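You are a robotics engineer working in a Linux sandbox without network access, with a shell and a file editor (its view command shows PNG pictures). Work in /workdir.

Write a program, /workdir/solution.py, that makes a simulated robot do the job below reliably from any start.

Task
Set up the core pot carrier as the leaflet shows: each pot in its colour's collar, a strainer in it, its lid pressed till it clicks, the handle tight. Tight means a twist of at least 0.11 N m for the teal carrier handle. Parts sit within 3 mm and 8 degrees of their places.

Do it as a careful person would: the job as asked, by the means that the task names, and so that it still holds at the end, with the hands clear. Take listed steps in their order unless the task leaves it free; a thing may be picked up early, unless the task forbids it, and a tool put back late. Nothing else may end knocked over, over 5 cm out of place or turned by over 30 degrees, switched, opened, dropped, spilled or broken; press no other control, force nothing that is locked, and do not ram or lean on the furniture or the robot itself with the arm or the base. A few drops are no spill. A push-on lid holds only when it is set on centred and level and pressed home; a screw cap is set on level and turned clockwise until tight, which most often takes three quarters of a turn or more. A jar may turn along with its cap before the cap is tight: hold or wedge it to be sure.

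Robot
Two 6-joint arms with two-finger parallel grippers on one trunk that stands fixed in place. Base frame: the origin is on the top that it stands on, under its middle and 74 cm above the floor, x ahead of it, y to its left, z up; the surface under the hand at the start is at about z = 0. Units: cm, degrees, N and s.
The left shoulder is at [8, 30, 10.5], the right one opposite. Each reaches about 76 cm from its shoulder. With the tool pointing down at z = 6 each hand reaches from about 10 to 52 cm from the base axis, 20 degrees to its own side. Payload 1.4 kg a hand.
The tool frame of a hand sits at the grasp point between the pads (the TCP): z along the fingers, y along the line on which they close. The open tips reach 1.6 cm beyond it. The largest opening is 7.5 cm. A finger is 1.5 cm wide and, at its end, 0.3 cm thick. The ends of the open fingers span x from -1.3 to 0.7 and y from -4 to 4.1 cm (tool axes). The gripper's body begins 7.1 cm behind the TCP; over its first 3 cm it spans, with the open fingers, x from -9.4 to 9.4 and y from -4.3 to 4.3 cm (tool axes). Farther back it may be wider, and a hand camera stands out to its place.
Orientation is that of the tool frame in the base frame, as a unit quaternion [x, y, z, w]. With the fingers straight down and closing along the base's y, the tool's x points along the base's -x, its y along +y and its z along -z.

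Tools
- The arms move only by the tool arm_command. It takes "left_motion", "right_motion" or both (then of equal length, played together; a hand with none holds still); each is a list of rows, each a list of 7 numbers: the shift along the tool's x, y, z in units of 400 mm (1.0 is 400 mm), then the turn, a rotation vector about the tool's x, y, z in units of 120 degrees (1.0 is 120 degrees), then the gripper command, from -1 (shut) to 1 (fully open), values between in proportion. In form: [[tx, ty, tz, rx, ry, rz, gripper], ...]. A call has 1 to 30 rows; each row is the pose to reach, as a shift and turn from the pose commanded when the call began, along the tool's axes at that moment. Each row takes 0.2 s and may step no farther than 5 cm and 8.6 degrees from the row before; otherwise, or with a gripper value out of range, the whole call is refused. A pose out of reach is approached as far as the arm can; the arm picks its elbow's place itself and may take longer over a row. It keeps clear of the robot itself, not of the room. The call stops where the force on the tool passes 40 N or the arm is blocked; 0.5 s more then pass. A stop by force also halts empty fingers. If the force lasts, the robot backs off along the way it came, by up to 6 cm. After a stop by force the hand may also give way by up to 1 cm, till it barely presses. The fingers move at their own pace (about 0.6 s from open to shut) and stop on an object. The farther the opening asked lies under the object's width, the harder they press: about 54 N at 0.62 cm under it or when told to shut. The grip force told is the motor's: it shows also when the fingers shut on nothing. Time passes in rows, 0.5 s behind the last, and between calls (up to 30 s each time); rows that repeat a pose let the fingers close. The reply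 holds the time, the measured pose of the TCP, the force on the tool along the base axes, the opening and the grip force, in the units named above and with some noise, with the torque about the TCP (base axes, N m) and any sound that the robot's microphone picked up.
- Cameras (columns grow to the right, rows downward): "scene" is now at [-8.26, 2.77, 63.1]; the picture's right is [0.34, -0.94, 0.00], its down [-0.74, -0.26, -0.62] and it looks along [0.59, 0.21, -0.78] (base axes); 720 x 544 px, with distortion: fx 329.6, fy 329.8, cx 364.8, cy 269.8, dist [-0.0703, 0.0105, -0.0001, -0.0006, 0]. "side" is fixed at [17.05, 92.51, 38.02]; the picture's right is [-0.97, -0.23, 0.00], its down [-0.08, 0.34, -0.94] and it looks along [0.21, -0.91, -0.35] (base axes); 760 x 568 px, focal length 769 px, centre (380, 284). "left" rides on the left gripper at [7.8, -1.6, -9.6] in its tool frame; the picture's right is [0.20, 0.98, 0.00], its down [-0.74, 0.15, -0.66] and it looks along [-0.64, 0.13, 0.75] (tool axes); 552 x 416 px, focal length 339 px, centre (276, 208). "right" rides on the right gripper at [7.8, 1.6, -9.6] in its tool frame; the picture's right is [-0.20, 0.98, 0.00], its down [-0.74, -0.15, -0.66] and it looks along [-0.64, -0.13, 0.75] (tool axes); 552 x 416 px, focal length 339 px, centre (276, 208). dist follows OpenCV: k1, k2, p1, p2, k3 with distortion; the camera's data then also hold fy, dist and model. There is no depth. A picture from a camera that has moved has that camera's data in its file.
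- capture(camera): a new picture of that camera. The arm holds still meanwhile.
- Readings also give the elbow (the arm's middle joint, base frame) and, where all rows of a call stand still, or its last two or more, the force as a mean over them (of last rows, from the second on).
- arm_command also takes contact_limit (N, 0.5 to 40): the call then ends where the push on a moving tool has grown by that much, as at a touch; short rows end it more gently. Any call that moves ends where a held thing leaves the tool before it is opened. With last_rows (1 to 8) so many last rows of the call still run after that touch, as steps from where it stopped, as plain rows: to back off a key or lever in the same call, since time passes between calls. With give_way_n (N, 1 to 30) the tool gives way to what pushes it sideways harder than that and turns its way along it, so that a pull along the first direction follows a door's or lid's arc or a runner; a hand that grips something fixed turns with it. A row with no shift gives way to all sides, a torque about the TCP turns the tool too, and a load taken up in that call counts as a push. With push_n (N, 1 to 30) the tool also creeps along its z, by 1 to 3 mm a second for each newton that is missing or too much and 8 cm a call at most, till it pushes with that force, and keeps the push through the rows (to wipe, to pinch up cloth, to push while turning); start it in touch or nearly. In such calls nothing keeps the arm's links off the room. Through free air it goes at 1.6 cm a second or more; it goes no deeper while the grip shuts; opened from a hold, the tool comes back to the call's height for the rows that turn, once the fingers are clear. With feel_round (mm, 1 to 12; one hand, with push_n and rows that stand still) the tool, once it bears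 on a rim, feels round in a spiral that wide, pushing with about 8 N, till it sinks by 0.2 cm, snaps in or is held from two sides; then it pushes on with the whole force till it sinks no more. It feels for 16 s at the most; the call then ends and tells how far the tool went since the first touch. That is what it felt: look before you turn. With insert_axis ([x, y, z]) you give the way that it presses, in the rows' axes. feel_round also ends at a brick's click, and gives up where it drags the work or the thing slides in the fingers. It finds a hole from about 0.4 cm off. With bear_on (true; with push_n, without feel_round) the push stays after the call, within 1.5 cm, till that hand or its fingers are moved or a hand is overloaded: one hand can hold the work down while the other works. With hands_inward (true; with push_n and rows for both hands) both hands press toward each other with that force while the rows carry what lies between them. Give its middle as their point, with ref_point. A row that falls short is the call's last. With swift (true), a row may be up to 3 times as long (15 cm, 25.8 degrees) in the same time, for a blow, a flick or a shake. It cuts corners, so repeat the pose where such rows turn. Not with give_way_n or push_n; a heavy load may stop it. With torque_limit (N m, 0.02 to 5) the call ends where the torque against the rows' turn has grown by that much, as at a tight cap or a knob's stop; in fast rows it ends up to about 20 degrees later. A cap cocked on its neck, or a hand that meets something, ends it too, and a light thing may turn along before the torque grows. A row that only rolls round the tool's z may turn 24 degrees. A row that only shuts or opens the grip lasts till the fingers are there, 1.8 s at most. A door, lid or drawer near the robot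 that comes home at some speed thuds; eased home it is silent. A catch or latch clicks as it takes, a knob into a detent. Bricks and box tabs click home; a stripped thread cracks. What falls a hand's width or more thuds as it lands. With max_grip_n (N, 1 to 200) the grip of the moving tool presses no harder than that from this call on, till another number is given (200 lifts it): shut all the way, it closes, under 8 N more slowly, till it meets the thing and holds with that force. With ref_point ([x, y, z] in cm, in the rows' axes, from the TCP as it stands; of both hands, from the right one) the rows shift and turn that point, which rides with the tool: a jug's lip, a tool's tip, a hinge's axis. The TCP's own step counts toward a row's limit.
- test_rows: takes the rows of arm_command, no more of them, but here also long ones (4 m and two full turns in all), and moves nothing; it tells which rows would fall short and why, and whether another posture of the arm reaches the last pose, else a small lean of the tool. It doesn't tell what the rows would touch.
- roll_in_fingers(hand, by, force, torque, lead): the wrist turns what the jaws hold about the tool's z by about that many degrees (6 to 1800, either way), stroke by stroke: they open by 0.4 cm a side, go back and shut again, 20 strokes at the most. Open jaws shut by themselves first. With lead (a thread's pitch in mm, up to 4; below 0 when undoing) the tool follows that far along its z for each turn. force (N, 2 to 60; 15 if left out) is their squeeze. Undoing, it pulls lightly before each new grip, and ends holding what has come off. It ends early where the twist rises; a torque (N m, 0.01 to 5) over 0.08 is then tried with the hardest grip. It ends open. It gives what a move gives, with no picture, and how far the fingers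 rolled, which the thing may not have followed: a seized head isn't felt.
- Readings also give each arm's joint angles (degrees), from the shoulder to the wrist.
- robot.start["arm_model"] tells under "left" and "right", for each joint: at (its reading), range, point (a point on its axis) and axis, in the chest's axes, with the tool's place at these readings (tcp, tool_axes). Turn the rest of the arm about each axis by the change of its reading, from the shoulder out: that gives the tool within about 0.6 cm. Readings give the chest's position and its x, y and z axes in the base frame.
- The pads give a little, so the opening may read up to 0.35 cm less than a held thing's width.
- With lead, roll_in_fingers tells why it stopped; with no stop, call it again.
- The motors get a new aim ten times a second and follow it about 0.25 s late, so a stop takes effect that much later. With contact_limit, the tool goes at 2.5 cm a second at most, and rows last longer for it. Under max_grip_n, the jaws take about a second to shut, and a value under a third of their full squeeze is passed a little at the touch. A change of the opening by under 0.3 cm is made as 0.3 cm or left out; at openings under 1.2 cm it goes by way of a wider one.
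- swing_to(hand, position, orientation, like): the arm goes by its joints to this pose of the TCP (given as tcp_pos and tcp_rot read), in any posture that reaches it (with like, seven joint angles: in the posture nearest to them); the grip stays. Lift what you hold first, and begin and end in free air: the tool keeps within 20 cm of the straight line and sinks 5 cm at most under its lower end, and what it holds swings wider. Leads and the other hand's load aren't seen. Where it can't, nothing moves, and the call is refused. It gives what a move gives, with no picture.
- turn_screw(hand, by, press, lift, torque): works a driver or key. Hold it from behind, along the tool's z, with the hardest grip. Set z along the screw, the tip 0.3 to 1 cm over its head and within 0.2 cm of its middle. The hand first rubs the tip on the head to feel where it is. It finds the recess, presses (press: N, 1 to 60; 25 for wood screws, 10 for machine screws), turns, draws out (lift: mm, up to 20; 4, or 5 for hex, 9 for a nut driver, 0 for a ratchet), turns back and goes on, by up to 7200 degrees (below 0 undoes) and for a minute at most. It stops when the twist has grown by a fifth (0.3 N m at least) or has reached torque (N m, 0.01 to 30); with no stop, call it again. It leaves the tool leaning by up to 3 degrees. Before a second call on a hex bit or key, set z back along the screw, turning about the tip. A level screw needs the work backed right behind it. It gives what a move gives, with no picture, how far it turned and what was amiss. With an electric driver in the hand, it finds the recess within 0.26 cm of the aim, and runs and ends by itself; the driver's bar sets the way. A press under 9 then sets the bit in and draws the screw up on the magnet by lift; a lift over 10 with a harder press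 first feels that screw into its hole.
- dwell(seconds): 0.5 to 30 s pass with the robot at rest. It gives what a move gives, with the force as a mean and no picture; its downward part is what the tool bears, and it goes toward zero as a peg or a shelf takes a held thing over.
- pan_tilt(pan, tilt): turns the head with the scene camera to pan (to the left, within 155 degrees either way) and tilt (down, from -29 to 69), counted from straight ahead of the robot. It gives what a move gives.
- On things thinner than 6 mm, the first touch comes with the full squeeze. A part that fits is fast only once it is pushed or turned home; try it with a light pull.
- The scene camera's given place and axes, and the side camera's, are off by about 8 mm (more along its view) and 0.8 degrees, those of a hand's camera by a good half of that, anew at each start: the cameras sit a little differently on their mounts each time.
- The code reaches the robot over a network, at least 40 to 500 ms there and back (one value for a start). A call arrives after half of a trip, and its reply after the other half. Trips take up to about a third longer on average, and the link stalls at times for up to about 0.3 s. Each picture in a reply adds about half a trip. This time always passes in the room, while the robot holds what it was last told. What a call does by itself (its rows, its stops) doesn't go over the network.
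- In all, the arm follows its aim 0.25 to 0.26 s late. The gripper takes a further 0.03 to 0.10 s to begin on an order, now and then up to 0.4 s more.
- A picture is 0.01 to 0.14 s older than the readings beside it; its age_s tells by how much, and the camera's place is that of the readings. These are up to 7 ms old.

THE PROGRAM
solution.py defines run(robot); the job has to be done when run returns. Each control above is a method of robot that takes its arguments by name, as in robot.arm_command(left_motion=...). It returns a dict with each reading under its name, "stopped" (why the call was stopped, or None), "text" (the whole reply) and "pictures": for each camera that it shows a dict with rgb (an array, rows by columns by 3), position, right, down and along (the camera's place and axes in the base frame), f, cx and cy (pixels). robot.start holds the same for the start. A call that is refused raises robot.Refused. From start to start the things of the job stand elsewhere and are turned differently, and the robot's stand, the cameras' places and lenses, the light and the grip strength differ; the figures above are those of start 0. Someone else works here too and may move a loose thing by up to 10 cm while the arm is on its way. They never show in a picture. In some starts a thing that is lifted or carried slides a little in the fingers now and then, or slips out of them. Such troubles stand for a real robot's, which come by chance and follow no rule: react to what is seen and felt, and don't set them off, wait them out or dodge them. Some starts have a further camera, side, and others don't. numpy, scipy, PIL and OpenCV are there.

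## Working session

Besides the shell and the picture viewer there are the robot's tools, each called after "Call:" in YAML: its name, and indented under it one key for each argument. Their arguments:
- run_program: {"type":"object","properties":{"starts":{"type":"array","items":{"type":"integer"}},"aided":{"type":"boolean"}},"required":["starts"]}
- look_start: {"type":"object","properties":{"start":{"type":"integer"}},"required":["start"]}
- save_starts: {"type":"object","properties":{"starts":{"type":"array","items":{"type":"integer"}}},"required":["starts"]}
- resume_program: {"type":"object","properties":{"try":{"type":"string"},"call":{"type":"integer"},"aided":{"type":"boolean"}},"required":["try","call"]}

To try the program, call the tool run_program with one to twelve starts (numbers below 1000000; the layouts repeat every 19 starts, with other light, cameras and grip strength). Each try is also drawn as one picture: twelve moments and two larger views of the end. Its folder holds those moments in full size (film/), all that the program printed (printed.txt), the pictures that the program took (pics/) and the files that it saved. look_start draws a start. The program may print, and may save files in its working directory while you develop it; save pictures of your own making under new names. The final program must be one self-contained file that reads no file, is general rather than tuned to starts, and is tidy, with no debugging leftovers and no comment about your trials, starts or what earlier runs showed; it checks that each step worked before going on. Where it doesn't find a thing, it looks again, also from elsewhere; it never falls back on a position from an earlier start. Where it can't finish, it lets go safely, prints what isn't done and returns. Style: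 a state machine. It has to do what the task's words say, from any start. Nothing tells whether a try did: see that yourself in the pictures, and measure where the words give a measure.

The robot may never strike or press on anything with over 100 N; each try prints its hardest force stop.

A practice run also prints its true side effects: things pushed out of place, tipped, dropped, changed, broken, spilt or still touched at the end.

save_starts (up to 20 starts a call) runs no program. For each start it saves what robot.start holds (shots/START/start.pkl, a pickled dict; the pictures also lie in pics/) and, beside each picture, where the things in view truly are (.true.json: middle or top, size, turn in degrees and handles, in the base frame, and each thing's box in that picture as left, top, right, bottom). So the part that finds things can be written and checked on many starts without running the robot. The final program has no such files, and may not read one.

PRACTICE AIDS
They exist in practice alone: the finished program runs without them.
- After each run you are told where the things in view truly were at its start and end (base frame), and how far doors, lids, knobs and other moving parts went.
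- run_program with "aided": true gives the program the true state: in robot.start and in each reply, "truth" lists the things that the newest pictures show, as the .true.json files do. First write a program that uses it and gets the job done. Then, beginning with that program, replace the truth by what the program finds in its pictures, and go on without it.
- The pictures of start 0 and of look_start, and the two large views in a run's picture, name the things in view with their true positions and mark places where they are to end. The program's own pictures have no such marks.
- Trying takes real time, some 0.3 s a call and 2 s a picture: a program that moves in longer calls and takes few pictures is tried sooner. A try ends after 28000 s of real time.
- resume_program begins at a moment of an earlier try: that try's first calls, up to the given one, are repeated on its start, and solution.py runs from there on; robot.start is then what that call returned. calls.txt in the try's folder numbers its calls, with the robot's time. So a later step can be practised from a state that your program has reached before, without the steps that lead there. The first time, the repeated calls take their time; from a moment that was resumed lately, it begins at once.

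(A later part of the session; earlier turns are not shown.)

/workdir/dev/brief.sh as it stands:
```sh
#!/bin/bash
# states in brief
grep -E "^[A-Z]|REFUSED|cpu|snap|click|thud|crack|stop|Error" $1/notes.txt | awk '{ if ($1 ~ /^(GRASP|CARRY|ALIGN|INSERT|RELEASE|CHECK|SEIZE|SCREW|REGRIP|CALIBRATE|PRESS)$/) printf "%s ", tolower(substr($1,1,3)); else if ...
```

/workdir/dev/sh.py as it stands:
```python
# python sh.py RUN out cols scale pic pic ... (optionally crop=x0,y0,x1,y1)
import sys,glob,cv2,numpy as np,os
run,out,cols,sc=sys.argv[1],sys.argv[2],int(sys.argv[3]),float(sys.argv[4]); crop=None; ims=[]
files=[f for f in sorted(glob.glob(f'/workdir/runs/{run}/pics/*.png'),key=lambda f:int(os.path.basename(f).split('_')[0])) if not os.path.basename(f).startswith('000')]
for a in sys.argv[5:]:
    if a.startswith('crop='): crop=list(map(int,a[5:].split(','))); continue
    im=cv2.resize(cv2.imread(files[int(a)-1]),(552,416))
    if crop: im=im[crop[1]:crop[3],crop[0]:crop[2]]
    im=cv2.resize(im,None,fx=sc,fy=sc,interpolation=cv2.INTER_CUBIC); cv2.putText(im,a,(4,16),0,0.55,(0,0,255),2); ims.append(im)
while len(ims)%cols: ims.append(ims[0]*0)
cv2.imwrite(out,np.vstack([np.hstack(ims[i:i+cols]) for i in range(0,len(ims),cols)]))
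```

Call:
run_program:
  starts: [108,103,105,110,111,112,113,114,115,116,117,118]

```text
start 108: the program ran to its end; ended at 902 s after 638 calls; force stops 0; side effects: none; picture: runs/025_start108/film.png
truly, at the start (base frame, cm): carrier disc middle [39.4, -5.4, 1.1], turned -39.0 degrees; red core pot middle [55.7, -23.5, 1.9], turned -45.0 degrees; white core strainer middle [60.5, -18.7, 2.2], turned -45.0 degrees; orange core pot middle [17.4, 15.8, 1.9], turned -42.0 degrees; white core strainer middle [21.9, 20.8, 2.2], turned -42.0 degrees; yellow core pot middle [27.6, 6.8, 1.9], turned -42.0 degrees; white core strainer middle [32.0, 11.8, 2.2], turned -42.0 degrees; green core pot middle [60.5, -28.3, 1.9], turned -45.0 degrees; white core strainer middle [65.3, -23.5, 2.2], turned -45.0 degrees; blue core pot middle [50.9, -18.7, 1.9], turned -45.0 degrees; white core strainer middle [55.6, -13.9, 2.2], turned -45.0 degrees; purple core pot middle [22.5, 11.3, 1.9], turned -42.0 degrees; white core strainer middle [27.0, 16.3, 2.2], turned -42.0 degrees; pale blue pot lid middle [51.0, -28.2, 1.3], turned -45.0 degrees; pale blue pot lid middle [13.0, 10.8, 1.3], turned -42.0 degrees; pale blue pot lid middle [23.1, 1.8, 1.3], turned -42.0 degrees
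truly, at the end (base frame, cm): carrier disc middle [39.6, -5.4, 1.1], turned -39.0 degrees; red core pot middle [43.1, -1.1, 2.8], turned -4.0 degrees; white core strainer middle [41.8, -10.5, 3.5], turned -39.0 degrees; orange core pot middle [45.2, -6.2, 2.8], turned -64.0 degrees; white core strainer middle [37.7, -0.1, 3.5], turned -92.0 degrees; yellow core pot middle [41.7, -10.6, 2.8], turned -72.0 degrees; white core strainer middle [43.2, -1.2, 3.5], turned -52.0 degrees; green core pot middle [36.2, -9.8, 2.8], turned -15.0 degrees; white core strainer middle [34.1, -4.4, 3.5], turned 3.0 degrees; blue core pot middle [34.1, -4.5, 2.8], turned -6.0 degrees; white core strainer middle [36.2, -9.8, 3.5], turned -16.0 degrees; purple core pot middle [37.6, -0.1, 2.8], turned -31.0 degrees; white core strainer middle [45.1, -6.2, 3.5], turned -83.0 degrees; pale blue pot lid middle [34.1, -4.5, 4.7], turned 27.0 degrees; pale blue pot lid middle [41.7, -10.6, 4.7], turned -90.0 degrees; pale blue pot lid middle [43.1, -1.1, 4.7], turned -24.0 degrees

start 103: the program ran to its end; ended at 1108 s after 634 calls; force stops 0; side effects: none; picture: runs/025_start103/film.png
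truly, at the start (base frame, cm): carrier disc middle [21.1, -23.9, 1.1], turned 89.0 degrees; red core pot middle [32.8, -46.0, 1.9], turned -90.0 degrees; white core strainer middle [39.5, -46.0, 2.2], turned -90.0 degrees; orange core pot middle [33.1, 10.3, 1.9], turned -82.0 degrees; white core strainer middle [39.8, 11.2, 2.2], turned -82.0 degrees; yellow core pot middle [35.1, -3.2, 1.9], turned -82.0 degrees; white core strainer middle [41.7, -2.2, 2.2], turned -82.0 degrees; green core pot middle [32.8, -52.8, 1.9], turned -90.0 degrees; white core strainer middle [39.5, -52.8, 2.2], turned -90.0 degrees; blue core pot middle [32.8, -39.2, 1.9], turned -90.0 degrees; white core strainer middle [39.5, -39.2, 2.2], turned -90.0 degrees; purple core pot middle [34.1, 3.6, 1.9], turned -82.0 degrees; white core strainer middle [40.7, 4.5, 2.2], turned -82.0 degrees; pale blue pot lid middle [26.1, -46.0, 1.3], turned -90.0 degrees; pale blue pot lid middle [26.5, 9.3, 1.3], turned -82.0 degrees; pale blue pot lid middle [28.4, -4.1, 1.3], turned -82.0 degrees
truly, at the end (base frame, cm): carrier disc middle [21.2, -24.0, 1.1], turned 93.0 degrees; red core pot middle [15.5, -24.3, 2.8], turned -87.0 degrees; white core strainer middle [23.7, -19.0, 3.5], turned -46.0 degrees; orange core pot middle [18.2, -19.3, 2.8], turned -149.0 degrees; white core strainer middle [15.6, -24.3, 3.5], turned 162.0 degrees; yellow core pot middle [23.7, -19.0, 2.8], turned -119.0 degrees; white core strainer middle [18.2, -19.3, 3.5], turned -129.0 degrees; green core pot middle [26.8, -23.7, 2.8], turned -68.0 degrees; white core strainer middle [24.2, -28.7, 3.5], turned -85.0 degrees; blue core pot middle [24.3, -28.7, 2.8], turned -115.0 degrees; white core strainer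 middle [26.7, -23.8, 3.5], turned -68.0 degrees; purple core pot middle [18.7, -29.0, 2.8], turned -169.0 degrees; white core strainer middle [18.7, -28.9, 3.5], turned -161.0 degrees; pale blue pot lid middle [26.8, -23.7, 4.7], turned 15.0 degrees; pale blue pot lid middle [18.7, -29.0, 4.7], turned -47.0 degrees; pale blue pot lid middle [24.3, -28.7, 4.7], turned -78.0 degrees

start 105: the program ran to its end; ended at 835 s after 542 calls; force stops 0; side effects: none; picture: runs/025_start105/film.png
truly, at the start (base frame, cm): carrier disc middle [29.3, -22.0, 1.1], turned -73.0 degrees; red core pot middle [27.8, -46.0, 1.9], turned -90.0 degrees; white core strainer middle [34.5, -46.0, 2.2], turned -90.0 degrees; orange core pot middle [25.9, 9.3, 1.9], turned -84.0 degrees; white core strainer middle [32.5, 10.0, 2.2], turned -84.0 degrees; yellow core pot middle [27.3, -4.2, 1.9], turned -84.0 degrees; white core strainer middle [33.9, -3.5, 2.2], turned -84.0 degrees; green core pot middle [27.8, -52.8, 1.9], turned -90.0 degrees; white core strainer middle [34.5, -52.8, 2.2], turned -90.0 degrees; blue core pot middle [27.8, -39.2, 1.9], turned -90.0 degrees; white core strainer middle [34.5, -39.2, 2.2], turned -90.0 degrees; purple core pot middle [26.6, 2.5, 1.9], turned -84.0 degrees; white core strainer middle [33.2, 3.2, 2.2], turned -84.0 degrees; pale blue pot lid middle [21.1, -46.0, 1.3], turned -90.0 degrees; pale blue pot lid middle [19.2, 8.6, 1.3], turned -84.0 degrees; pale blue pot lid middle [20.6, -4.9, 1.3], turned -84.0 degrees
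truly, at the end (base frame, cm): carrier disc middle [29.4, -22.1, 1.1], turned -69.0 degrees; red core pot middle [34.7, -20.1, 2.8], turned -24.0 degrees; white core strainer middle [34.7, -20.1, 3.5], turned -46.0 degrees; orange core pot middle [33.8, -25.6, 2.8], turned -129.0 degrees; white core strainer middle [28.6, -27.5, 3.5], turned -149.0 degrees; yellow core pot middle [28.6, -27.6, 2.8], turned -150.0 degrees; white core strainer middle [33.8, -25.6, 3.5], turned -129.0 degrees; green core pot middle [24.2, -24.1, 2.8], turned -86.0 degrees; white core strainer middle [30.4, -16.5, 3.5], turned -26.0 degrees; blue core pot middle [25.1, -18.6, 2.8], turned -56.0 degrees; white core strainer middle [24.2, -24.0, 3.5], turned -75.0 degrees; purple core pot middle [30.3, -16.5, 2.8], turned -99.0 degrees; white core strainer middle [25.1, -18.5, 3.5], turned -101.0 degrees; pale blue pot lid middle [30.3, -16.5, 4.7], turned -35.0 degrees; pale blue pot lid middle [24.2, -24.1, 4.7], turned -160.0 degrees; pale blue pot lid middle [25.1, -18.6, 4.7], turned -101.0 degrees

start 110: the program ran to its end; ended at 853 s after 545 calls; force stops 0; side effects: none; picture: runs/025_start110/film.png
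truly, at the start (base frame, cm): carrier disc middle [39.6, 14.9, 1.1], turned -54.0 degrees; red core pot middle [37.8, -11.0, 1.9], turned -90.0 degrees; white core strainer middle [44.5, -11.0, 2.2], turned -90.0 degrees; orange core pot middle [37.8, 45.8, 1.9], turned -90.0 degrees; white core strainer middle [44.5, 45.8, 2.2], turned -90.0 degrees; yellow core pot middle [37.8, 32.2, 1.9], turned -90.0 degrees; white core strainer middle [44.5, 32.2, 2.2], turned -90.0 degrees; green core pot middle [37.8, -17.8, 1.9], turned -90.0 degrees; white core strainer middle [44.5, -17.8, 2.2], turned -90.0 degrees; blue core pot middle [37.8, -4.2, 1.9], turned -90.0 degrees; white core strainer middle [44.5, -4.2, 2.2], turned -90.0 degrees; purple core pot middle [37.8, 39.0, 1.9], turned -90.0 degrees; white core strainer middle [44.5, 39.0, 2.2], turned -90.0 degrees; pale blue pot lid middle [31.1, -11.0, 1.3], turned -90.0 degrees; pale blue pot lid middle [31.1, 45.8, 1.3], turned -90.0 degrees; pale blue pot lid middle [31.1, 32.2, 1.3], turned -90.0 degrees
truly, at the end (base frame, cm): carrier disc middle [38.9, 14.3, 1.1], turned -63.0 degrees; red core pot middle [43.9, 16.9, 2.8], turned -79.0 degrees; white core strainer middle [33.9, 11.7, 3.5], turned -60.0 degrees; orange core pot middle [43.6, 11.3, 2.8], turned -128.0 degrees; white core strainer middle [38.7, 8.7, 3.5], turned -134.0 degrees; yellow core pot middle [38.6, 8.7, 2.8], turned -128.0 degrees; white core strainer middle [43.6, 11.3, 3.5], turned -118.0 degrees; green core pot middle [33.9, 11.7, 2.8], turned -31.0 degrees; white core strainer middle [34.1, 17.3, 3.5], turned -5.0 degrees; blue core pot middle [34.2, 17.3, 2.8], turned -71.0 degrees; white core strainer middle [39.2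, 19.9, 3.5], turned -47.0 degrees; purple core pot middle [39.2, 19.9, 2.8], turned -129.0 degrees; white core strainer middle [44.0, 16.8, 3.5], turned -131.0 degrees; pale blue pot lid middle [33.9, 11.7, 4.7], turned -79.0 degrees; pale blue pot lid middle [38.6, 8.7, 4.7], turned -115.0 degrees; pale blue pot lid middle [43.6, 11.3, 4.7], turned -129.0 degrees

start 111: the program ran to its end; ended at 878 s after 599 calls; force stops 0; side effects: none; picture: runs/025_start111/film.png
truly, at the start (base frame, cm): carrier disc middle [30.0, -16.3, 1.1], turned 104.0 degrees; red core pot middle [32.8, -41.0, 1.9], turned -90.0 degrees; white core strainer middle [39.5, -41.0, 2.2], turned -90.0 degrees; orange core pot middle [34.0, 14.2, 1.9], turned -88.0 degrees; white core strainer middle [40.7, 14.4, 2.2], turned -88.0 degrees; yellow core pot middle [34.4, 0.6, 1.9], turned -88.0 degrees; white core strainer middle [41.1, 0.8, 2.2], turned -88.0 degrees; green core pot middle [32.8, -47.8, 1.9], turned -90.0 degrees; white core strainer middle [39.5, -47.8, 2.2], turned -90.0 degrees; blue core pot middle [32.8, -34.2, 1.9], turned -90.0 degrees; white core strainer middle [39.5, -34.2, 2.2], turned -90.0 degrees; purple core pot middle [34.2, 7.4, 1.9], turned -88.0 degrees; white core strainer middle [40.9, 7.6, 2.2], turned -88.0 degrees; pale blue pot lid middle [26.1, -41.0, 1.3], turned -90.0 degrees; pale blue pot lid middle [27.3, 14.0, 1.3], turned -88.0 degrees; pale blue pot lid middle [27.7, 0.5, 1.3], turned -88.0 degrees
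truly, at the end (base frame, cm): carrier disc middle [30.0, -16.3, 1.1], turned 107.0 degrees; red core pot middle [24.7, -17.9, 2.8], turned -55.0 degrees; white core strainer middle [31.3, -10.7, 3.5], turned -27.0 degrees; orange core pot middle [25.9, -12.5, 2.8], turned -135.0 degrees; white core strainer middle [24.6, -17.9, 3.5], turned -143.0 degrees; yellow core pot middle [31.3, -10.8, 2.8], turned -97.0 degrees; white core strainer middle [26.0, -12.4, 3.5], turned -81.0 degrees; green core pot middle [35.3, -14.7, 2.8], turned -44.0 degrees; white core strainer middle [34.1, -20.2, 3.5], turned -36.0 degrees; blue core pot middle [34.1, -20.2, 2.8], turned -56.0 degrees; white core strainer middle [35.3, -14.7, 3.5], turned -39.0 degrees; purple core pot middle [28.7, -21.8, 2.8], turned -114.0 degrees; white core strainer middle [28.8, -21.7, 3.5], turned -145.0 degrees; pale blue pot lid middle [31.3, -10.8, 4.7], turned -58.0 degrees; pale blue pot lid middle [24.7, -17.9, 4.7], turned -115.0 degrees; pale blue pot lid middle [25.9, -12.5, 4.7], turned -106.0 degrees

start 112: the program ran to its end; ended at 668 s after 377 calls; force stops 0; side effects: none; picture: runs/025_start112/film.png
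truly, at the start (base frame, cm): carrier disc middle [38.0, -5.7, 1.1], turned 169.0 degrees; red core pot middle [55.7, -23.5, 1.9], turned -45.0 degrees; white core strainer middle [60.5, -18.7, 2.2], turned -45.0 degrees; orange core pot middle [16.3, 16.7, 1.9], turned -44.0 degrees; white core strainer middle [21.0, 21.5, 2.2], turned -44.0 degrees; yellow core pot middle [26.1, 7.3, 1.9], turned -44.0 degrees; white core strainer middle [30.8, 12.1, 2.2], turned -44.0 degrees; green core pot middle [60.5, -28.3, 1.9], turned -45.0 degrees; white core strainer middle [65.3, -23.5, 2.2], turned -45.0 degrees; blue core pot middle [50.9, -18.7, 1.9], turned -45.0 degrees; white core strainer middle [55.6, -13.9, 2.2], turned -45.0 degrees; purple core pot middle [21.2, 12.0, 1.9], turned -44.0 degrees; white core strainer middle [25.9, 16.8, 2.2], turned -44.0 degrees; pale blue pot lid middle [51.0, -28.2, 1.3], turned -45.0 degrees; pale blue pot lid middle [11.7, 11.8, 1.3], turned -44.0 degrees; pale blue pot lid middle [21.5, 2.4, 1.3], turned -44.0 degrees
truly, at the end (base frame, cm): carrier disc middle [38.0, -5.7, 1.1], turned 169.0 degrees; red core pot middle [36.9, -11.2, 2.8], turned -15.0 degrees; white core strainer middle [30.3, -16.8, 1.8], turned -25.0 degrees; orange core pot middle [32.7, -7.4, 2.8], turned 15.0 degrees; white core strainer middle [33.8, -1.9, 3.5], turned -101.0 degrees; yellow core pot middle [33.8, -2.0, 2.8], turned -54.0 degrees; white core strainer middle [43.2, -3.8, 3.5], turned -55.0 degrees; green core pot middle [39.0, -0.2, 2.8], turned -13.0 degrees; white core strainer middle [36.1, -34.5, 1.8], turned -64.0 degrees; blue core pot middle [43.3, -3.9, 2.8], turned -35.0 degrees; white core strainer middle [42.1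, -9.4, 3.5], turned -19.0 degrees; purple core pot middle [42.2, -9.4, 2.8], turned -75.0 degrees; white core strainer middle [39.0, -0.1, 3.5], turned -45.0 degrees; pale blue pot lid middle [51.0, -28.2, 1.3], turned -45.0 degrees; pale blue pot lid middle [11.7, 11.8, 1.3], turned -44.0 degrees; pale blue pot lid middle [21.5, 2.4, 1.3], turned -44.0 degrees
Not done: strainer (red)
Not done: strainer (orange)
Not done: lid (red)
Not done: lid (orange)
Not done: lid (yellow)
Not done: lid (green)
Not done: lid (blue)
Not done: lid (purple)
Not done: handle (centre)

start 113: the program ran to its end; ended at 1053 s after 568 calls; force stops 0; side effects: none; picture: runs/025_start113/film.png
truly, at the start (base frame, cm): carrier disc middle [29.8, -23.4, 1.1], turned -78.0 degrees; red core pot middle [37.8, -46.0, 1.9], turned -90.0 degrees; white core strainer middle [44.5, -46.0, 2.2], turned -90.0 degrees; orange core pot middle [35.1, 8.9, 1.9], turned -78.0 degrees; white core strainer middle [41.7, 10.3, 2.2], turned -78.0 degrees; yellow core pot middle [37.9, -4.4, 1.9], turned -78.0 degrees; white core strainer middle [44.5, -3.0, 2.2], turned -78.0 degrees; green core pot middle [37.8, -52.8, 1.9], turned -90.0 degrees; white core strainer middle [44.5, -52.8, 2.2], turned -90.0 degrees; blue core pot middle [37.8, -39.2, 1.9], turned -90.0 degrees; white core strainer middle [44.5, -39.2, 2.2], turned -90.0 degrees; purple core pot middle [36.5, 2.3, 1.9], turned -78.0 degrees; white core strainer middle [43.1, 3.6, 2.2], turned -78.0 degrees; pale blue pot lid middle [31.1, -46.0, 1.3], turned -90.0 degrees; pale blue pot lid middle [28.6, 7.5, 1.3], turned -78.0 degrees; pale blue pot lid middle [31.4, -5.8, 1.3], turned -78.0 degrees
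truly, at the end (base frame, cm): carrier disc middle [29.6, -23.6, 1.1], turned -72.0 degrees; red core pot middle [34.9, -21.9, 2.8], turned -53.0 degrees; white core strainer middle [30.9, -18.0, 3.5], turned -42.0 degrees; orange core pot middle [33.8, -27.4, 2.8], turned -111.0 degrees; white core strainer middle [24.2, -25.4, 3.5], turned -142.0 degrees; yellow core pot middle [28.5, -29.1, 2.8], turned -109.0 degrees; white core strainer middle [33.9, -27.3, 3.5], turned -105.0 degrees; green core pot middle [24.2, -25.4, 2.8], turned -103.0 degrees; white core strainer middle [25.6, -19.8, 3.5], turned -16.0 degrees; blue core pot middle [25.5, -19.8, 2.8], turned -68.0 degrees; white core strainer middle [34.9, -21.9, 3.5], turned -60.0 degrees; purple core pot middle [30.8, -18.1, 2.8], turned -103.0 degrees; white core strainer middle [28.5, -29.0, 3.5], turned -130.0 degrees; pale blue pot lid middle [30.8, -18.1, 4.7], turned -54.0 degrees; pale blue pot lid middle [24.2, -25.4, 4.7], turned -143.0 degrees; pale blue pot lid middle [25.5, -19.8, 4.7], turned -93.0 degrees

start 114: the program ran to its end; ended at 943 s after 605 calls; force stops 0; side effects: none; picture: runs/025_start114/film.png
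truly, at the start (base frame, cm): carrier disc middle [36.9, 13.8, 1.1], turned 153.0 degrees; red core pot middle [37.8, -11.0, 1.9], turned -90.0 degrees; white core strainer middle [44.5, -11.0, 2.2], turned -90.0 degrees; orange core pot middle [37.8, 45.8, 1.9], turned -90.0 degrees; white core strainer middle [44.5, 45.8, 2.2], turned -90.0 degrees; yellow core pot middle [37.8, 32.2, 1.9], turned -90.0 degrees; white core strainer middle [44.5, 32.2, 2.2], turned -90.0 degrees; green core pot middle [37.8, -17.8, 1.9], turned -90.0 degrees; white core strainer middle [44.5, -17.8, 2.2], turned -90.0 degrees; blue core pot middle [37.8, -4.2, 1.9], turned -90.0 degrees; white core strainer middle [44.5, -4.2, 2.2], turned -90.0 degrees; purple core pot middle [37.8, 39.0, 1.9], turned -90.0 degrees; white core strainer middle [44.5, 39.0, 2.2], turned -90.0 degrees; pale blue pot lid middle [31.1, -11.0, 1.3], turned -90.0 degrees; pale blue pot lid middle [31.1, 45.8, 1.3], turned -90.0 degrees; pale blue pot lid middle [31.1, 32.2, 1.3], turned -90.0 degrees
truly, at the end (base frame, cm): carrier disc middle [31.6, 16.7, 1.1], turned 152.0 degrees; red core pot middle [29.0, 11.8, 2.8], turned -70.0 degrees; white core strainer middle [26.0, 16.5, 3.5], turned -21.0 degrees; orange core pot middle [26.0, 16.5, 2.8], turned -142.0 degrees; white core strainer middle [29.0, 11.8, 3.5], turned -140.0 degrees; yellow core pot middle [28.6, 21.4, 2.8], turned -110.0 degrees; white core strainer middle [34.6, 12.0, 3.5], turned -122.0 degrees; green core pot middle [34.3, 21.6, 2.8], turned 1.0 degrees; white core strainer middle [28.6, 21.4, 3.5], turned 10.0 degrees; blue core pot middle [37.1, 17.0, 2.8], turned -60.0 degrees; white core strainer middle [34.3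, 21.6, 3.5], turned -66.0 degrees; purple core pot middle [34.6, 12.0, 2.8], turned -130.0 degrees; white core strainer middle [37.1, 17.0, 3.5], turned -134.0 degrees; pale blue pot lid middle [26.0, 16.5, 4.7], turned -100.0 degrees; pale blue pot lid middle [29.0, 11.8, 4.7], turned -140.0 degrees; pale blue pot lid middle [34.6, 12.0, 4.7], turned -130.0 degrees

start 115: the program ran to its end; ended at 886 s after 583 calls; force stops 0; side effects: none; picture: runs/025_start115/film.png
truly, at the start (base frame, cm): carrier disc middle [30.6, -17.3, 1.1], turned -90.0 degrees; red core pot middle [37.8, -41.0, 1.9], turned -90.0 degrees; white core strainer middle [44.5, -41.0, 2.2], turned -90.0 degrees; orange core pot middle [37.7, 16.4, 1.9], turned -84.0 degrees; white core strainer middle [44.4, 17.2, 2.2], turned -84.0 degrees; yellow core pot middle [39.2, 2.9, 1.9], turned -84.0 degrees; white core strainer middle [45.9, 3.6, 2.2], turned -84.0 degrees; green core pot middle [37.8, -47.8, 1.9], turned -90.0 degrees; white core strainer middle [44.5, -47.8, 2.2], turned -90.0 degrees; blue core pot middle [37.8, -34.2, 1.9], turned -90.0 degrees; white core strainer middle [44.5, -34.2, 2.2], turned -90.0 degrees; purple core pot middle [38.5, 9.7, 1.9], turned -84.0 degrees; white core strainer middle [45.1, 10.4, 2.2], turned -84.0 degrees; pale blue pot lid middle [31.1, -41.0, 1.3], turned -90.0 degrees; pale blue pot lid middle [31.1, 15.7, 1.3], turned -84.0 degrees; pale blue pot lid middle [32.6, 2.2, 1.3], turned -84.0 degrees
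truly, at the end (base frame, cm): carrier disc middle [30.4, -17.4, 1.1], turned -88.0 degrees; red core pot middle [36.1, -17.2, 2.8], turned -58.0 degrees; white core strainer middle [33.1, -12.5, 3.5], turned -42.0 degrees; orange core pot middle [33.5, -22.1, 2.8], turned 156.0 degrees; white core strainer middle [25.0, -17.6, 3.5], turned -143.0 degrees; yellow core pot middle [27.9, -22.3, 2.8], turned -111.0 degrees; white core strainer middle [27.6, -12.6, 3.5], turned -89.0 degrees; green core pot middle [25.0, -17.6, 2.8], turned -58.0 degrees; white core strainer middle [33.5, -22.1, 3.5], turned -29.0 degrees; blue core pot middle [27.6, -12.6, 2.8], turned -33.0 degrees; white core strainer middle [36.2, -17.3, 3.5], turned -46.0 degrees; purple core pot middle [33.1, -12.4, 2.8], turned -101.0 degrees; white core strainer middle [27.8, -22.3, 3.5], turned -152.0 degrees; pale blue pot lid middle [33.1, -12.4, 4.7], turned -8.0 degrees; pale blue pot lid middle [25.0, -17.6, 4.7], turned -52.0 degrees; pale blue pot lid middle [27.6, -12.6, 4.7], turned -121.0 degrees

start 116: the program ran to its end; ended at 1007 s after 614 calls; force stops 0; side effects: none; picture: runs/025_start116/film.png
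truly, at the start (base frame, cm): carrier disc middle [33.1, -7.2, 1.1], turned 42.0 degrees; red core pot middle [55.7, -23.5, 1.9], turned -45.0 degrees; white core strainer middle [60.5, -18.7, 2.2], turned -45.0 degrees; orange core pot middle [17.1, 18.4, 1.9], turned -45.0 degrees; white core strainer middle [21.8, 23.2, 2.2], turned -45.0 degrees; yellow core pot middle [26.7, 8.8, 1.9], turned -45.0 degrees; white core strainer middle [31.4, 13.5, 2.2], turned -45.0 degrees; green core pot middle [60.5, -28.3, 1.9], turned -45.0 degrees; white core strainer middle [65.3, -23.5, 2.2], turned -45.0 degrees; blue core pot middle [50.9, -18.7, 1.9], turned -45.0 degrees; white core strainer middle [55.6, -13.9, 2.2], turned -45.0 degrees; purple core pot middle [21.9, 13.6, 1.9], turned -45.0 degrees; white core strainer middle [26.6, 18.3, 2.2], turned -45.0 degrees; pale blue pot lid middle [51.0, -28.2, 1.3], turned -45.0 degrees; pale blue pot lid middle [12.3, 13.7, 1.3], turned -45.0 degrees; pale blue pot lid middle [22.0, 4.1, 1.3], turned -45.0 degrees
truly, at the end (base frame, cm): carrier disc middle [33.0, -7.4, 1.1], turned 44.0 degrees; red core pot middle [29.2, -3.5, 2.8], turned 7.0 degrees; white core strainer middle [29.2, -3.5, 3.5], turned -15.0 degrees; orange core pot middle [34.6, -2.0, 2.8], turned -93.0 degrees; white core strainer middle [31.5, -12.7, 3.5], turned -110.0 degrees; yellow core pot middle [38.5, -6.0, 2.8], turned -52.0 degrees; white core strainer middle [38.5, -6.1, 3.5], turned -76.0 degrees; green core pot middle [37.0, -11.4, 2.8], turned -23.0 degrees; white core strainer middle [27.6, -8.9, 3.5], turned -11.0 degrees; blue core pot middle [31.5, -12.8, 2.8], turned 9.0 degrees; white core strainer middle [34.6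, -1.9, 3.5], turned -26.0 degrees; purple core pot middle [27.6, -8.8, 2.8], turned -96.0 degrees; white core strainer middle [37.0, -11.4, 3.5], turned -94.0 degrees; pale blue pot lid middle [31.5, -12.8, 4.7], turned -44.0 degrees; pale blue pot lid middle [29.2, -3.5, 4.7], turned -45.0 degrees; pale blue pot lid middle [38.5, -6.0, 4.7], turned -93.0 degrees

start 117: the program ran to its end; ended at 932 s after 625 calls; force stops 0; side effects: none; picture: runs/025_start117/film.png
truly, at the start (base frame, cm): carrier disc middle [30.4, -16.5, 1.1], turned 25.0 degrees; red core pot middle [37.8, -41.0, 1.9], turned -90.0 degrees; white core strainer middle [44.5, -41.0, 2.2], turned -90.0 degrees; orange core pot middle [36.4, 15.7, 1.9], turned -86.0 degrees; white core strainer middle [43.1, 16.2, 2.2], turned -86.0 degrees; yellow core pot middle [37.5, 2.1, 1.9], turned -86.0 degrees; white core strainer middle [44.1, 2.7, 2.2], turned -86.0 degrees; green core pot middle [37.8, -47.8, 1.9], turned -90.0 degrees; white core strainer middle [44.5, -47.8, 2.2], turned -90.0 degrees; blue core pot middle [37.8, -34.2, 1.9], turned -90.0 degrees; white core strainer middle [44.5, -34.2, 2.2], turned -90.0 degrees; purple core pot middle [36.9, 8.9, 1.9], turned -86.0 degrees; white core strainer middle [43.6, 9.4, 2.2], turned -86.0 degrees; pale blue pot lid middle [31.1, -41.0, 1.3], turned -90.0 degrees; pale blue pot lid middle [29.7, 15.2, 1.3], turned -86.0 degrees; pale blue pot lid middle [30.8, 1.6, 1.3], turned -86.0 degrees
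truly, at the end (base frame, cm): carrier disc middle [30.2, -16.6, 1.1], turned 26.0 degrees; red core pot middle [27.8, -11.5, 2.8], turned -38.0 degrees; white core strainer middle [35.8, -17.1, 3.5], turned -53.0 degrees; orange core pot middle [33.3, -11.9, 2.8], turned -125.0 degrees; white core strainer middle [27.1, -21.3, 3.5], turned -174.0 degrees; yellow core pot middle [35.8, -17.0, 2.8], turned -114.0 degrees; white core strainer middle [32.6, -21.6, 3.5], turned -117.0 degrees; green core pot middle [32.7, -21.6, 2.8], turned -57.0 degrees; white core strainer middle [27.8, -11.5, 3.5], turned -39.0 degrees; blue core pot middle [27.2, -21.2, 2.8], turned -68.0 degrees; white core strainer middle [33.3, -11.8, 3.5], turned -47.0 degrees; purple core pot middle [24.7, -16.2, 2.8], turned -114.0 degrees; white core strainer middle [24.6, -16.2, 3.5], turned -105.0 degrees; pale blue pot lid middle [35.8, -17.0, 4.7], turned -10.0 degrees; pale blue pot lid middle [27.2, -21.2, 4.7], turned -173.0 degrees; pale blue pot lid middle [32.7, -21.6, 4.7], turned -104.0 degrees

start 118: the program ran to its end; ended at 978 s after 567 calls; force stops 0; side effects: none; picture: runs/025_start118/film.png
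truly, at the start (base frame, cm): carrier disc middle [27.3, -19.8, 1.1], turned -73.0 degrees; red core pot middle [32.8, -46.0, 1.9], turned -90.0 degrees; white core strainer middle [39.5, -46.0, 2.2], turned -90.0 degrees; orange core pot middle [32.8, 10.6, 1.9], turned -93.0 degrees; white core strainer middle [39.5, 10.2, 2.2], turned -93.0 degrees; yellow core pot middle [32.1, -3.0, 1.9], turned -93.0 degrees; white core strainer middle [38.8, -3.4, 2.2], turned -93.0 degrees; green core pot middle [32.8, -52.8, 1.9], turned -90.0 degrees; white core strainer middle [39.5, -52.8, 2.2], turned -90.0 degrees; blue core pot middle [32.8, -39.2, 1.9], turned -90.0 degrees; white core strainer middle [39.5, -39.2, 2.2], turned -90.0 degrees; purple core pot middle [32.4, 3.8, 1.9], turned -93.0 degrees; white core strainer middle [39.1, 3.4, 2.2], turned -93.0 degrees; pale blue pot lid middle [26.1, -46.0, 1.3], turned -90.0 degrees; pale blue pot lid middle [26.1, 10.9, 1.3], turned -93.0 degrees; pale blue pot lid middle [25.4, -2.7, 1.3], turned -93.0 degrees
truly, at the end (base frame, cm): carrier disc middle [27.3, -19.8, 1.1], turned -69.0 degrees; red core pot middle [32.5, -17.9, 2.8], turned -15.0 degrees; white core strainer middle [28.2, -14.3, 3.5], turned -36.0 degrees; orange core pot middle [31.6, -23.4, 2.8], turned -137.0 degrees; white core strainer middle [22.0, -21.9, 3.5], turned -66.0 degrees; yellow core pot middle [26.4, -25.3, 2.8], turned -159.0 degrees; white core strainer middle [22.9, -16.2, 3.5], turned -69.0 degrees; green core pot middle [22.1, -21.9, 2.8], turned -98.0 degrees; white core strainer middle [31.7, -23.4, 3.5], turned -36.0 degrees; blue core pot middle [23.0, -16.3, 2.8], turned -55.0 degrees; white core strainer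 middle [32.5, -17.9, 3.5], turned -22.0 degrees; purple core pot middle [28.2, -14.3, 2.8], turned -99.0 degrees; white core strainer middle [26.5, -25.3, 3.5], turned -148.0 degrees; pale blue pot lid middle [28.2, -14.3, 4.7], turned -56.0 degrees; pale blue pot lid middle [22.1, -21.9, 4.7], turned -60.0 degrees; pale blue pot lid middle [23.0, -16.3, 4.7], turned -129.0 degrees
```

```bash
cd /workdir; bash dev/brief.sh runs/025_start112 30 | sed -E 's/ +/ /g; s/ t[0-9]+ strainer \|//g' | cut -c1-200 | tail -32
```

```text
SURVEY t0 None | cal cal cal cal cal cal 
t47 yellow pot left -> yellow cost 1.2 | gra car ali ins rel che 
t82 purple pot right -> purple cost 1.5 | gra car ali ins rel che 
t120 blue pot right -> blue cost 1.3 | gra car ali ins rel che 
t150 orange pot left -> orange cost 1.3 | gra car ali ins rel che 
t185 red pot right -> red cost 1.5 | gra car ali ins rel che 
t221 green pot right -> green cost 2.6 | gra car ali ins rel che 
t252 strainer left -> blue cost 1.2 | gra car ali ins rel che 
t287 strainer left -> green cost 0.8 | gra car ali ins rel che 
t316 strainer right -> purple cost 1.9 | gra car ali ins rel che 
t351 strainer left -> yellow cost 0.9 | gra car ali ins rel che 
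t383 strainer right -> [ 30.6 -16.8 0. ] cost 2.2 | gra SET_DOWN SEARCH SEARCH EXAMINE SEARCH SEARCH SEARCH SEARCH 
t444 strainer right -> red cost 0.8 | EXAMINE SEARCH EXAMINE SEARCH SEARCH EXAMINE 
t482 strainer right -> [ 36.6 -34.8 0. ] cost 3.1 | gra SET_DOWN SEARCH SEARCH EXAMINE SEARCH SEARCH EXAMINE EXAMINE SEARCH SEARCH EXAMINE EXAMINE EXAMINE SEARCH SEARCH EXAMINE SEARCH SEARCH EXAMINE E
```

```bash
cd /workdir && grep -E " disc sup|^[A-Z]" runs/025_start114/notes.txt | awk '/^[A-Z]/{s=$0;next} {n=split($0,a," at "); p=a[2]; gsub(/[\[\]]/," ",p); split(p,q," "); if (x!="" && ((q[1]-x)^2+(q[2]-y)^2>0.5)) print substr(s,1,50), "|", $1, $4, x,y,"->",q[1],q[2]; x=q[1]; y=q[2]}' | head; for r in 103 105 108 110 111 113 114 115 116 117 118; do echo -n "$r: "; grep -E "^[A-Z]" runs/025_start$r/notes.txt | awk '{c[$1]++} END{for(k in c) if(k~/RECOVER|WITHDRAW|PUT_AWAY|MAKE_ROOM|SEARCH|EXAMINE|SET_DOWN|HOOK|PRESS|REACH|Error/) printf "%s %d ",tolower(k),c[k]; print ""}'; done
```

```text
CARRY t52 yellow pot | ok 0.97/345 36.95 13.55 -> 31.66 16.5
103: set_down 3 hook 10 examine 2 press 6 
105: set_down 2 recover 3 hook 6 search 2 press 6 
108: set_down 4 hook 7 make_room 2 examine 5 search 2 press 6 
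110: set_down 2 hook 7 press 6 
111: set_down 1 hook 10 examine 1 press 6 
113: set_down 1 hook 7 press 6 
114: set_down 4 hook 8 examine 3 press 6 
115: set_down 3 hook 8 press 6 
116: set_down 3 hook 8 examine 1 search 1 press 6 
117: set_down 3 hook 9 examine 1 press 6 
118: set_down 1 hook 7 examine 1 press 6 
```

```bash
cd /workdir && awk '/^APPROACH t383/,/^APPROACH t482/' runs/025_start112/notes.txt | grep -vE "^CHOOSE| arm | pan | dwe | disc " | cut -c1-150 | head -64
```

```text
APPROACH t383 strainer right -> [ 30.6 -16.8   0. ] cost 2.2 take [ 12.  50.  93. 154.   0.   2.] lean 28 leave [ 29. -13. 113. 153.  -1.  -1.]
  #236 pic 95 right
      ok  strainer sup 0.75/145 chi 1 step [ 0.01  0.14 -0.03] [-0.2 -0.6  0.1] at [ 60.94 -18.64   0.37] tilt 0.0
GRASP t392 strainer
  #238 pic 96 right
      ok  strainer sup 0.57/147 chi 5 step [ 0.25  0.03 -0.09] [-0.2  0.9  0. ] at [ 60.96 -18.63   0.37] tilt 0.0
SET_DOWN t400 strainer
  #242 pic 97 right
      ok  strainer sup 0.49/101 chi 2 step [ 0.2   0.1  -0.12] [-0.5  1.1  0. ] at [ 30.53 -16.8    4.24] tilt 1.0 loc [0.87 0.   3.83]
  #244 pic 98 right
      ok  strainer sup 0.59/101 chi 1 step [ 0.26  0.11 -0.15] [-0.3  0.7 -0. ] at [ 30.44 -17.01   0.59] tilt 0.9 loc [0.88 0.   3.82]
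  #248 pic 99 right
      BAD strainer sup 0.54/146 chi 3 step [ 0.29  0.16 -0.23] [-0.4  0.7  0. ] at [ 30.69 -16.66   0.  ] tilt 0.0
SEARCH t412 strainer
  #250 pic 100 right
      BAD strainer sup 0.17/147 chi 0 step [-0.98 -0.51  0.36] [-0.3 -0.6  0. ] at [56.2  -6.8   0.37] tilt 0.0
SEARCH t414 strainer
  #254 pic 101 scene
EXAMINE t421 strainer
  #256 pic 102 right
      BAD strainer sup 0.57/147 chi 3 step [ 1.87 -0.61 -0.69] [-1.2  3.3  0. ] at [ 65.66 -23.56   0.37] tilt 0.0
SEARCH t426 strainer
  #258 pic 103 right
      BAD strainer sup 0.19/147 chi 0 step [ 0.02 -0.01 -0.24] [-0.2 -0.2 -0. ] at [57.49 -6.71  0.37] tilt 0.0
SEARCH t429 strainer
  #260 pic 104 right
SEARCH t433 strainer
  #262 pic 105 right
      BAD strainer sup 0.16/105 chi 0 step [ 0.04  0.07 -0.08] [-0.1  0.2 -0. ] at [39.59 11.41  0.  ] tilt 0.0
SEARCH t437 strainer
  #266 pic 106 scene
APPROACH t444 strainer right -> red cost 0.8 take [ 29.   2. 112. 169.  -1.  -1.] lean 12 leave [ 32.  19. 103. 170.  -5. -18.]
  #268 pic 107 right
      BAD strainer sup 0.60/143 chi 1 step [ 0.05 -0.   -0.07] [ 0.1 -0.5 -0. ] at [ 30.5  -16.68  -0.  ] tilt 0.0
      BAD strainer sup 0.34/113 chi 0 step [-0.24 -0.31  0.06] [ 0.8 -0.4  0. ] at [51.48 -4.16  0.  ] tilt 0.0
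      BAD strainer sup 0.08/146 chi 0 step [0.02 0.03 0.04] [-0.  -0.1 -0. ] at [29.4 -7.2  0. ] tilt 0.0
      BAD strainer sup 0.44/74 chi 0 step [-0.38 -0.24 -0.02] [-0.3  0.3  0. ] at [50.51 -2.16  0.  ] tilt 0.0
      BAD strainer sup 0.17/147 chi 0 step [-0.97 -0.52  0.08] [ 0.3 -0.1 -0. ] at [55.34 -7.15  0.37] tilt 0.0
EXAMINE t449 strainer
  #270 pic 108 right
SEARCH t453 strainer
  #272 pic 109 right
EXAMINE t457 strainer
  #274 pic 110 right
      BAD strainer sup 0.12/146 chi 0 step [ 0.12 -0.08 -0.08] [-0.2 -0.   0. ] at [59.01 -5.79  0.  ] tilt 0.0
SEARCH t462 strainer
  #276 pic 111 right
      BAD strainer sup 0.16/146 chi 0 step [-0.04 -0.2  -0.03] [ 0.  -0.1 -0. ] at [60.   -7.99  0.  ] tilt 0.0
SEARCH t465 strainer
  #279 pic 112 left
      BAD strainer sup 0.56/95 chi 1 step [ 0.6  -0.72 -0.71] [1.4 2.4 0.1] at [ 60.73 -45.46   0.  ] tilt 0.0
EXAMINE t474 strainer
  #282 pic 113 right
      BAD strainer sup 0.13/147 chi 1 step [ 0.26 -0.46 -0.08] [ 2.4 -0.5 -0.1] at [ 66.2 -58.6   0. ] tilt 0.0
APPROACH t482 strainer right -> [ 36.6 -34.8   0. ] cost 3.1 take [  6.  53.  94. 146.  -3.  -3.] lean 36 leave [ -9. -12. 117. 146.   1.   1.]
```

```bash
cd /workdir && python dev/sh.py 025_start112 tmp/a.png 2 1.15 95 99 102 107
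```

```text
(no output)
```

View /workdir/tmp/a.png

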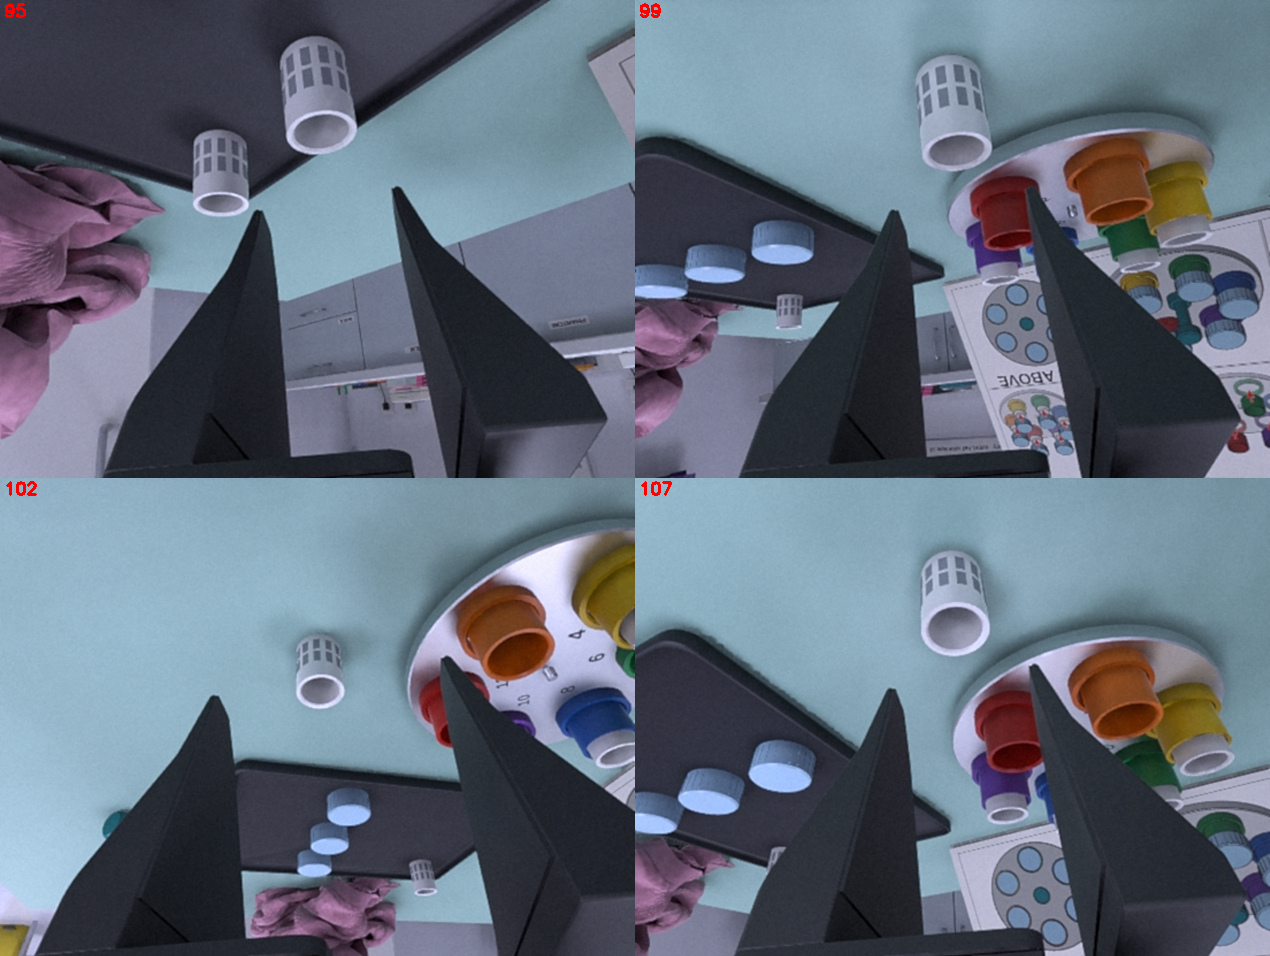

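```bash
cd /workdir && cat dev/mkstate.py; ls dev; cat dev/t33.py | head -20
```

```text
# python mkstate.py RUN CALL -> runs/RUN/ck_CALL.bin : the job as it stands just before the call after CALL
import sys; sys.path.insert(0,'/workdir/dev')
from replay import *
run,stop=sys.argv[1],int(sys.argv[2])
def patch(ns):
    s=open('/workdir/dev/z_debug.py').read(); exec(s[s.index('# ---- checkpoints'):],ns)
ns=replay(run,stop,patch=patch)
open(f'/workdir/runs/{run}/ck_{stop}.bin','wb').write(ns['_dumps'](ns['_S']['job'])); print(open('/workdir/tmp/replay.txt').read()[-300:])
base.py
brief.sh
data.py
drops.sh
exp_head.py
fake.py
geo1.py
h1.py
ins.py
lib.py
mkstate.py
p1.py
p2.py
p3.py
p4.py
p5.py
p6.py
p7.py
replay.py
sh.py
slides.py
t1.py
t10.py
t11.py
t12.py
t13.py
t14.py
t15.py
t16.py
t17.py
t18.py
t19.py
t2.py
t20.py
t21.py
t22.py
t23.py
t24.py
t25.py
t26.py
t27.py
t28.py
t29.py
t3.py
t30.py
t31.py
t32.py
t33.py
t34.py
t35.py
t36.py
t37.py
t4.py
t5.py
t6.py
t7.py
t8.py
t9.py
z_debug.py
import sys,re,glob
rows={}
for f in sorted(glob.glob('/workdir/runs/01[5-9]*/notes.txt')+glob.glob('/workdir/runs/02*/notes.txt')):
    L=open(f).read().split('\n')
    for i,l in enumerate(L):
        if l.startswith('CHECK'):
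            name=' '.join(l.split()[2:]); kind=name.split()[-1]; j=i+1; out=[]
            while not L[j][:1].isupper():
                m=re.match(r'\s+(ok |BAD) '+name+r' sup (\S+)/(\d+)',L[j])
                if m:
                    at=[float(x) for x in re.findall(r'-?\d+\.?\d*',L[j].split(' at ')[1])]
                    out.append('%s%s/%s z%.2f t%.0f'%('' if m[1]=='ok ' else '!',m[2],m[3],at[2],at[3]))
                j+=1
            rows.setdefault(kind,[]).append((f.split('/')[-2],l.split()[1],out,L[j].split()[0]))
for kind in sys.argv[1:]:
    single=[float(r[2][0].split('/')[0]) for r in rows[kind] if len(r[2])==1 and r[2][0][0]!='!']
    print(kind,len(rows[kind]),'single',sorted(single))
    for r in rows[kind]:
        if not(len(r[2])==1 and r[2][0][0]!='!' and float(r[2][0].split('/')[0])>0.8) and not (r[0]=='019_start1' and int(r[1][1:])>900): print('  ',*r)
```

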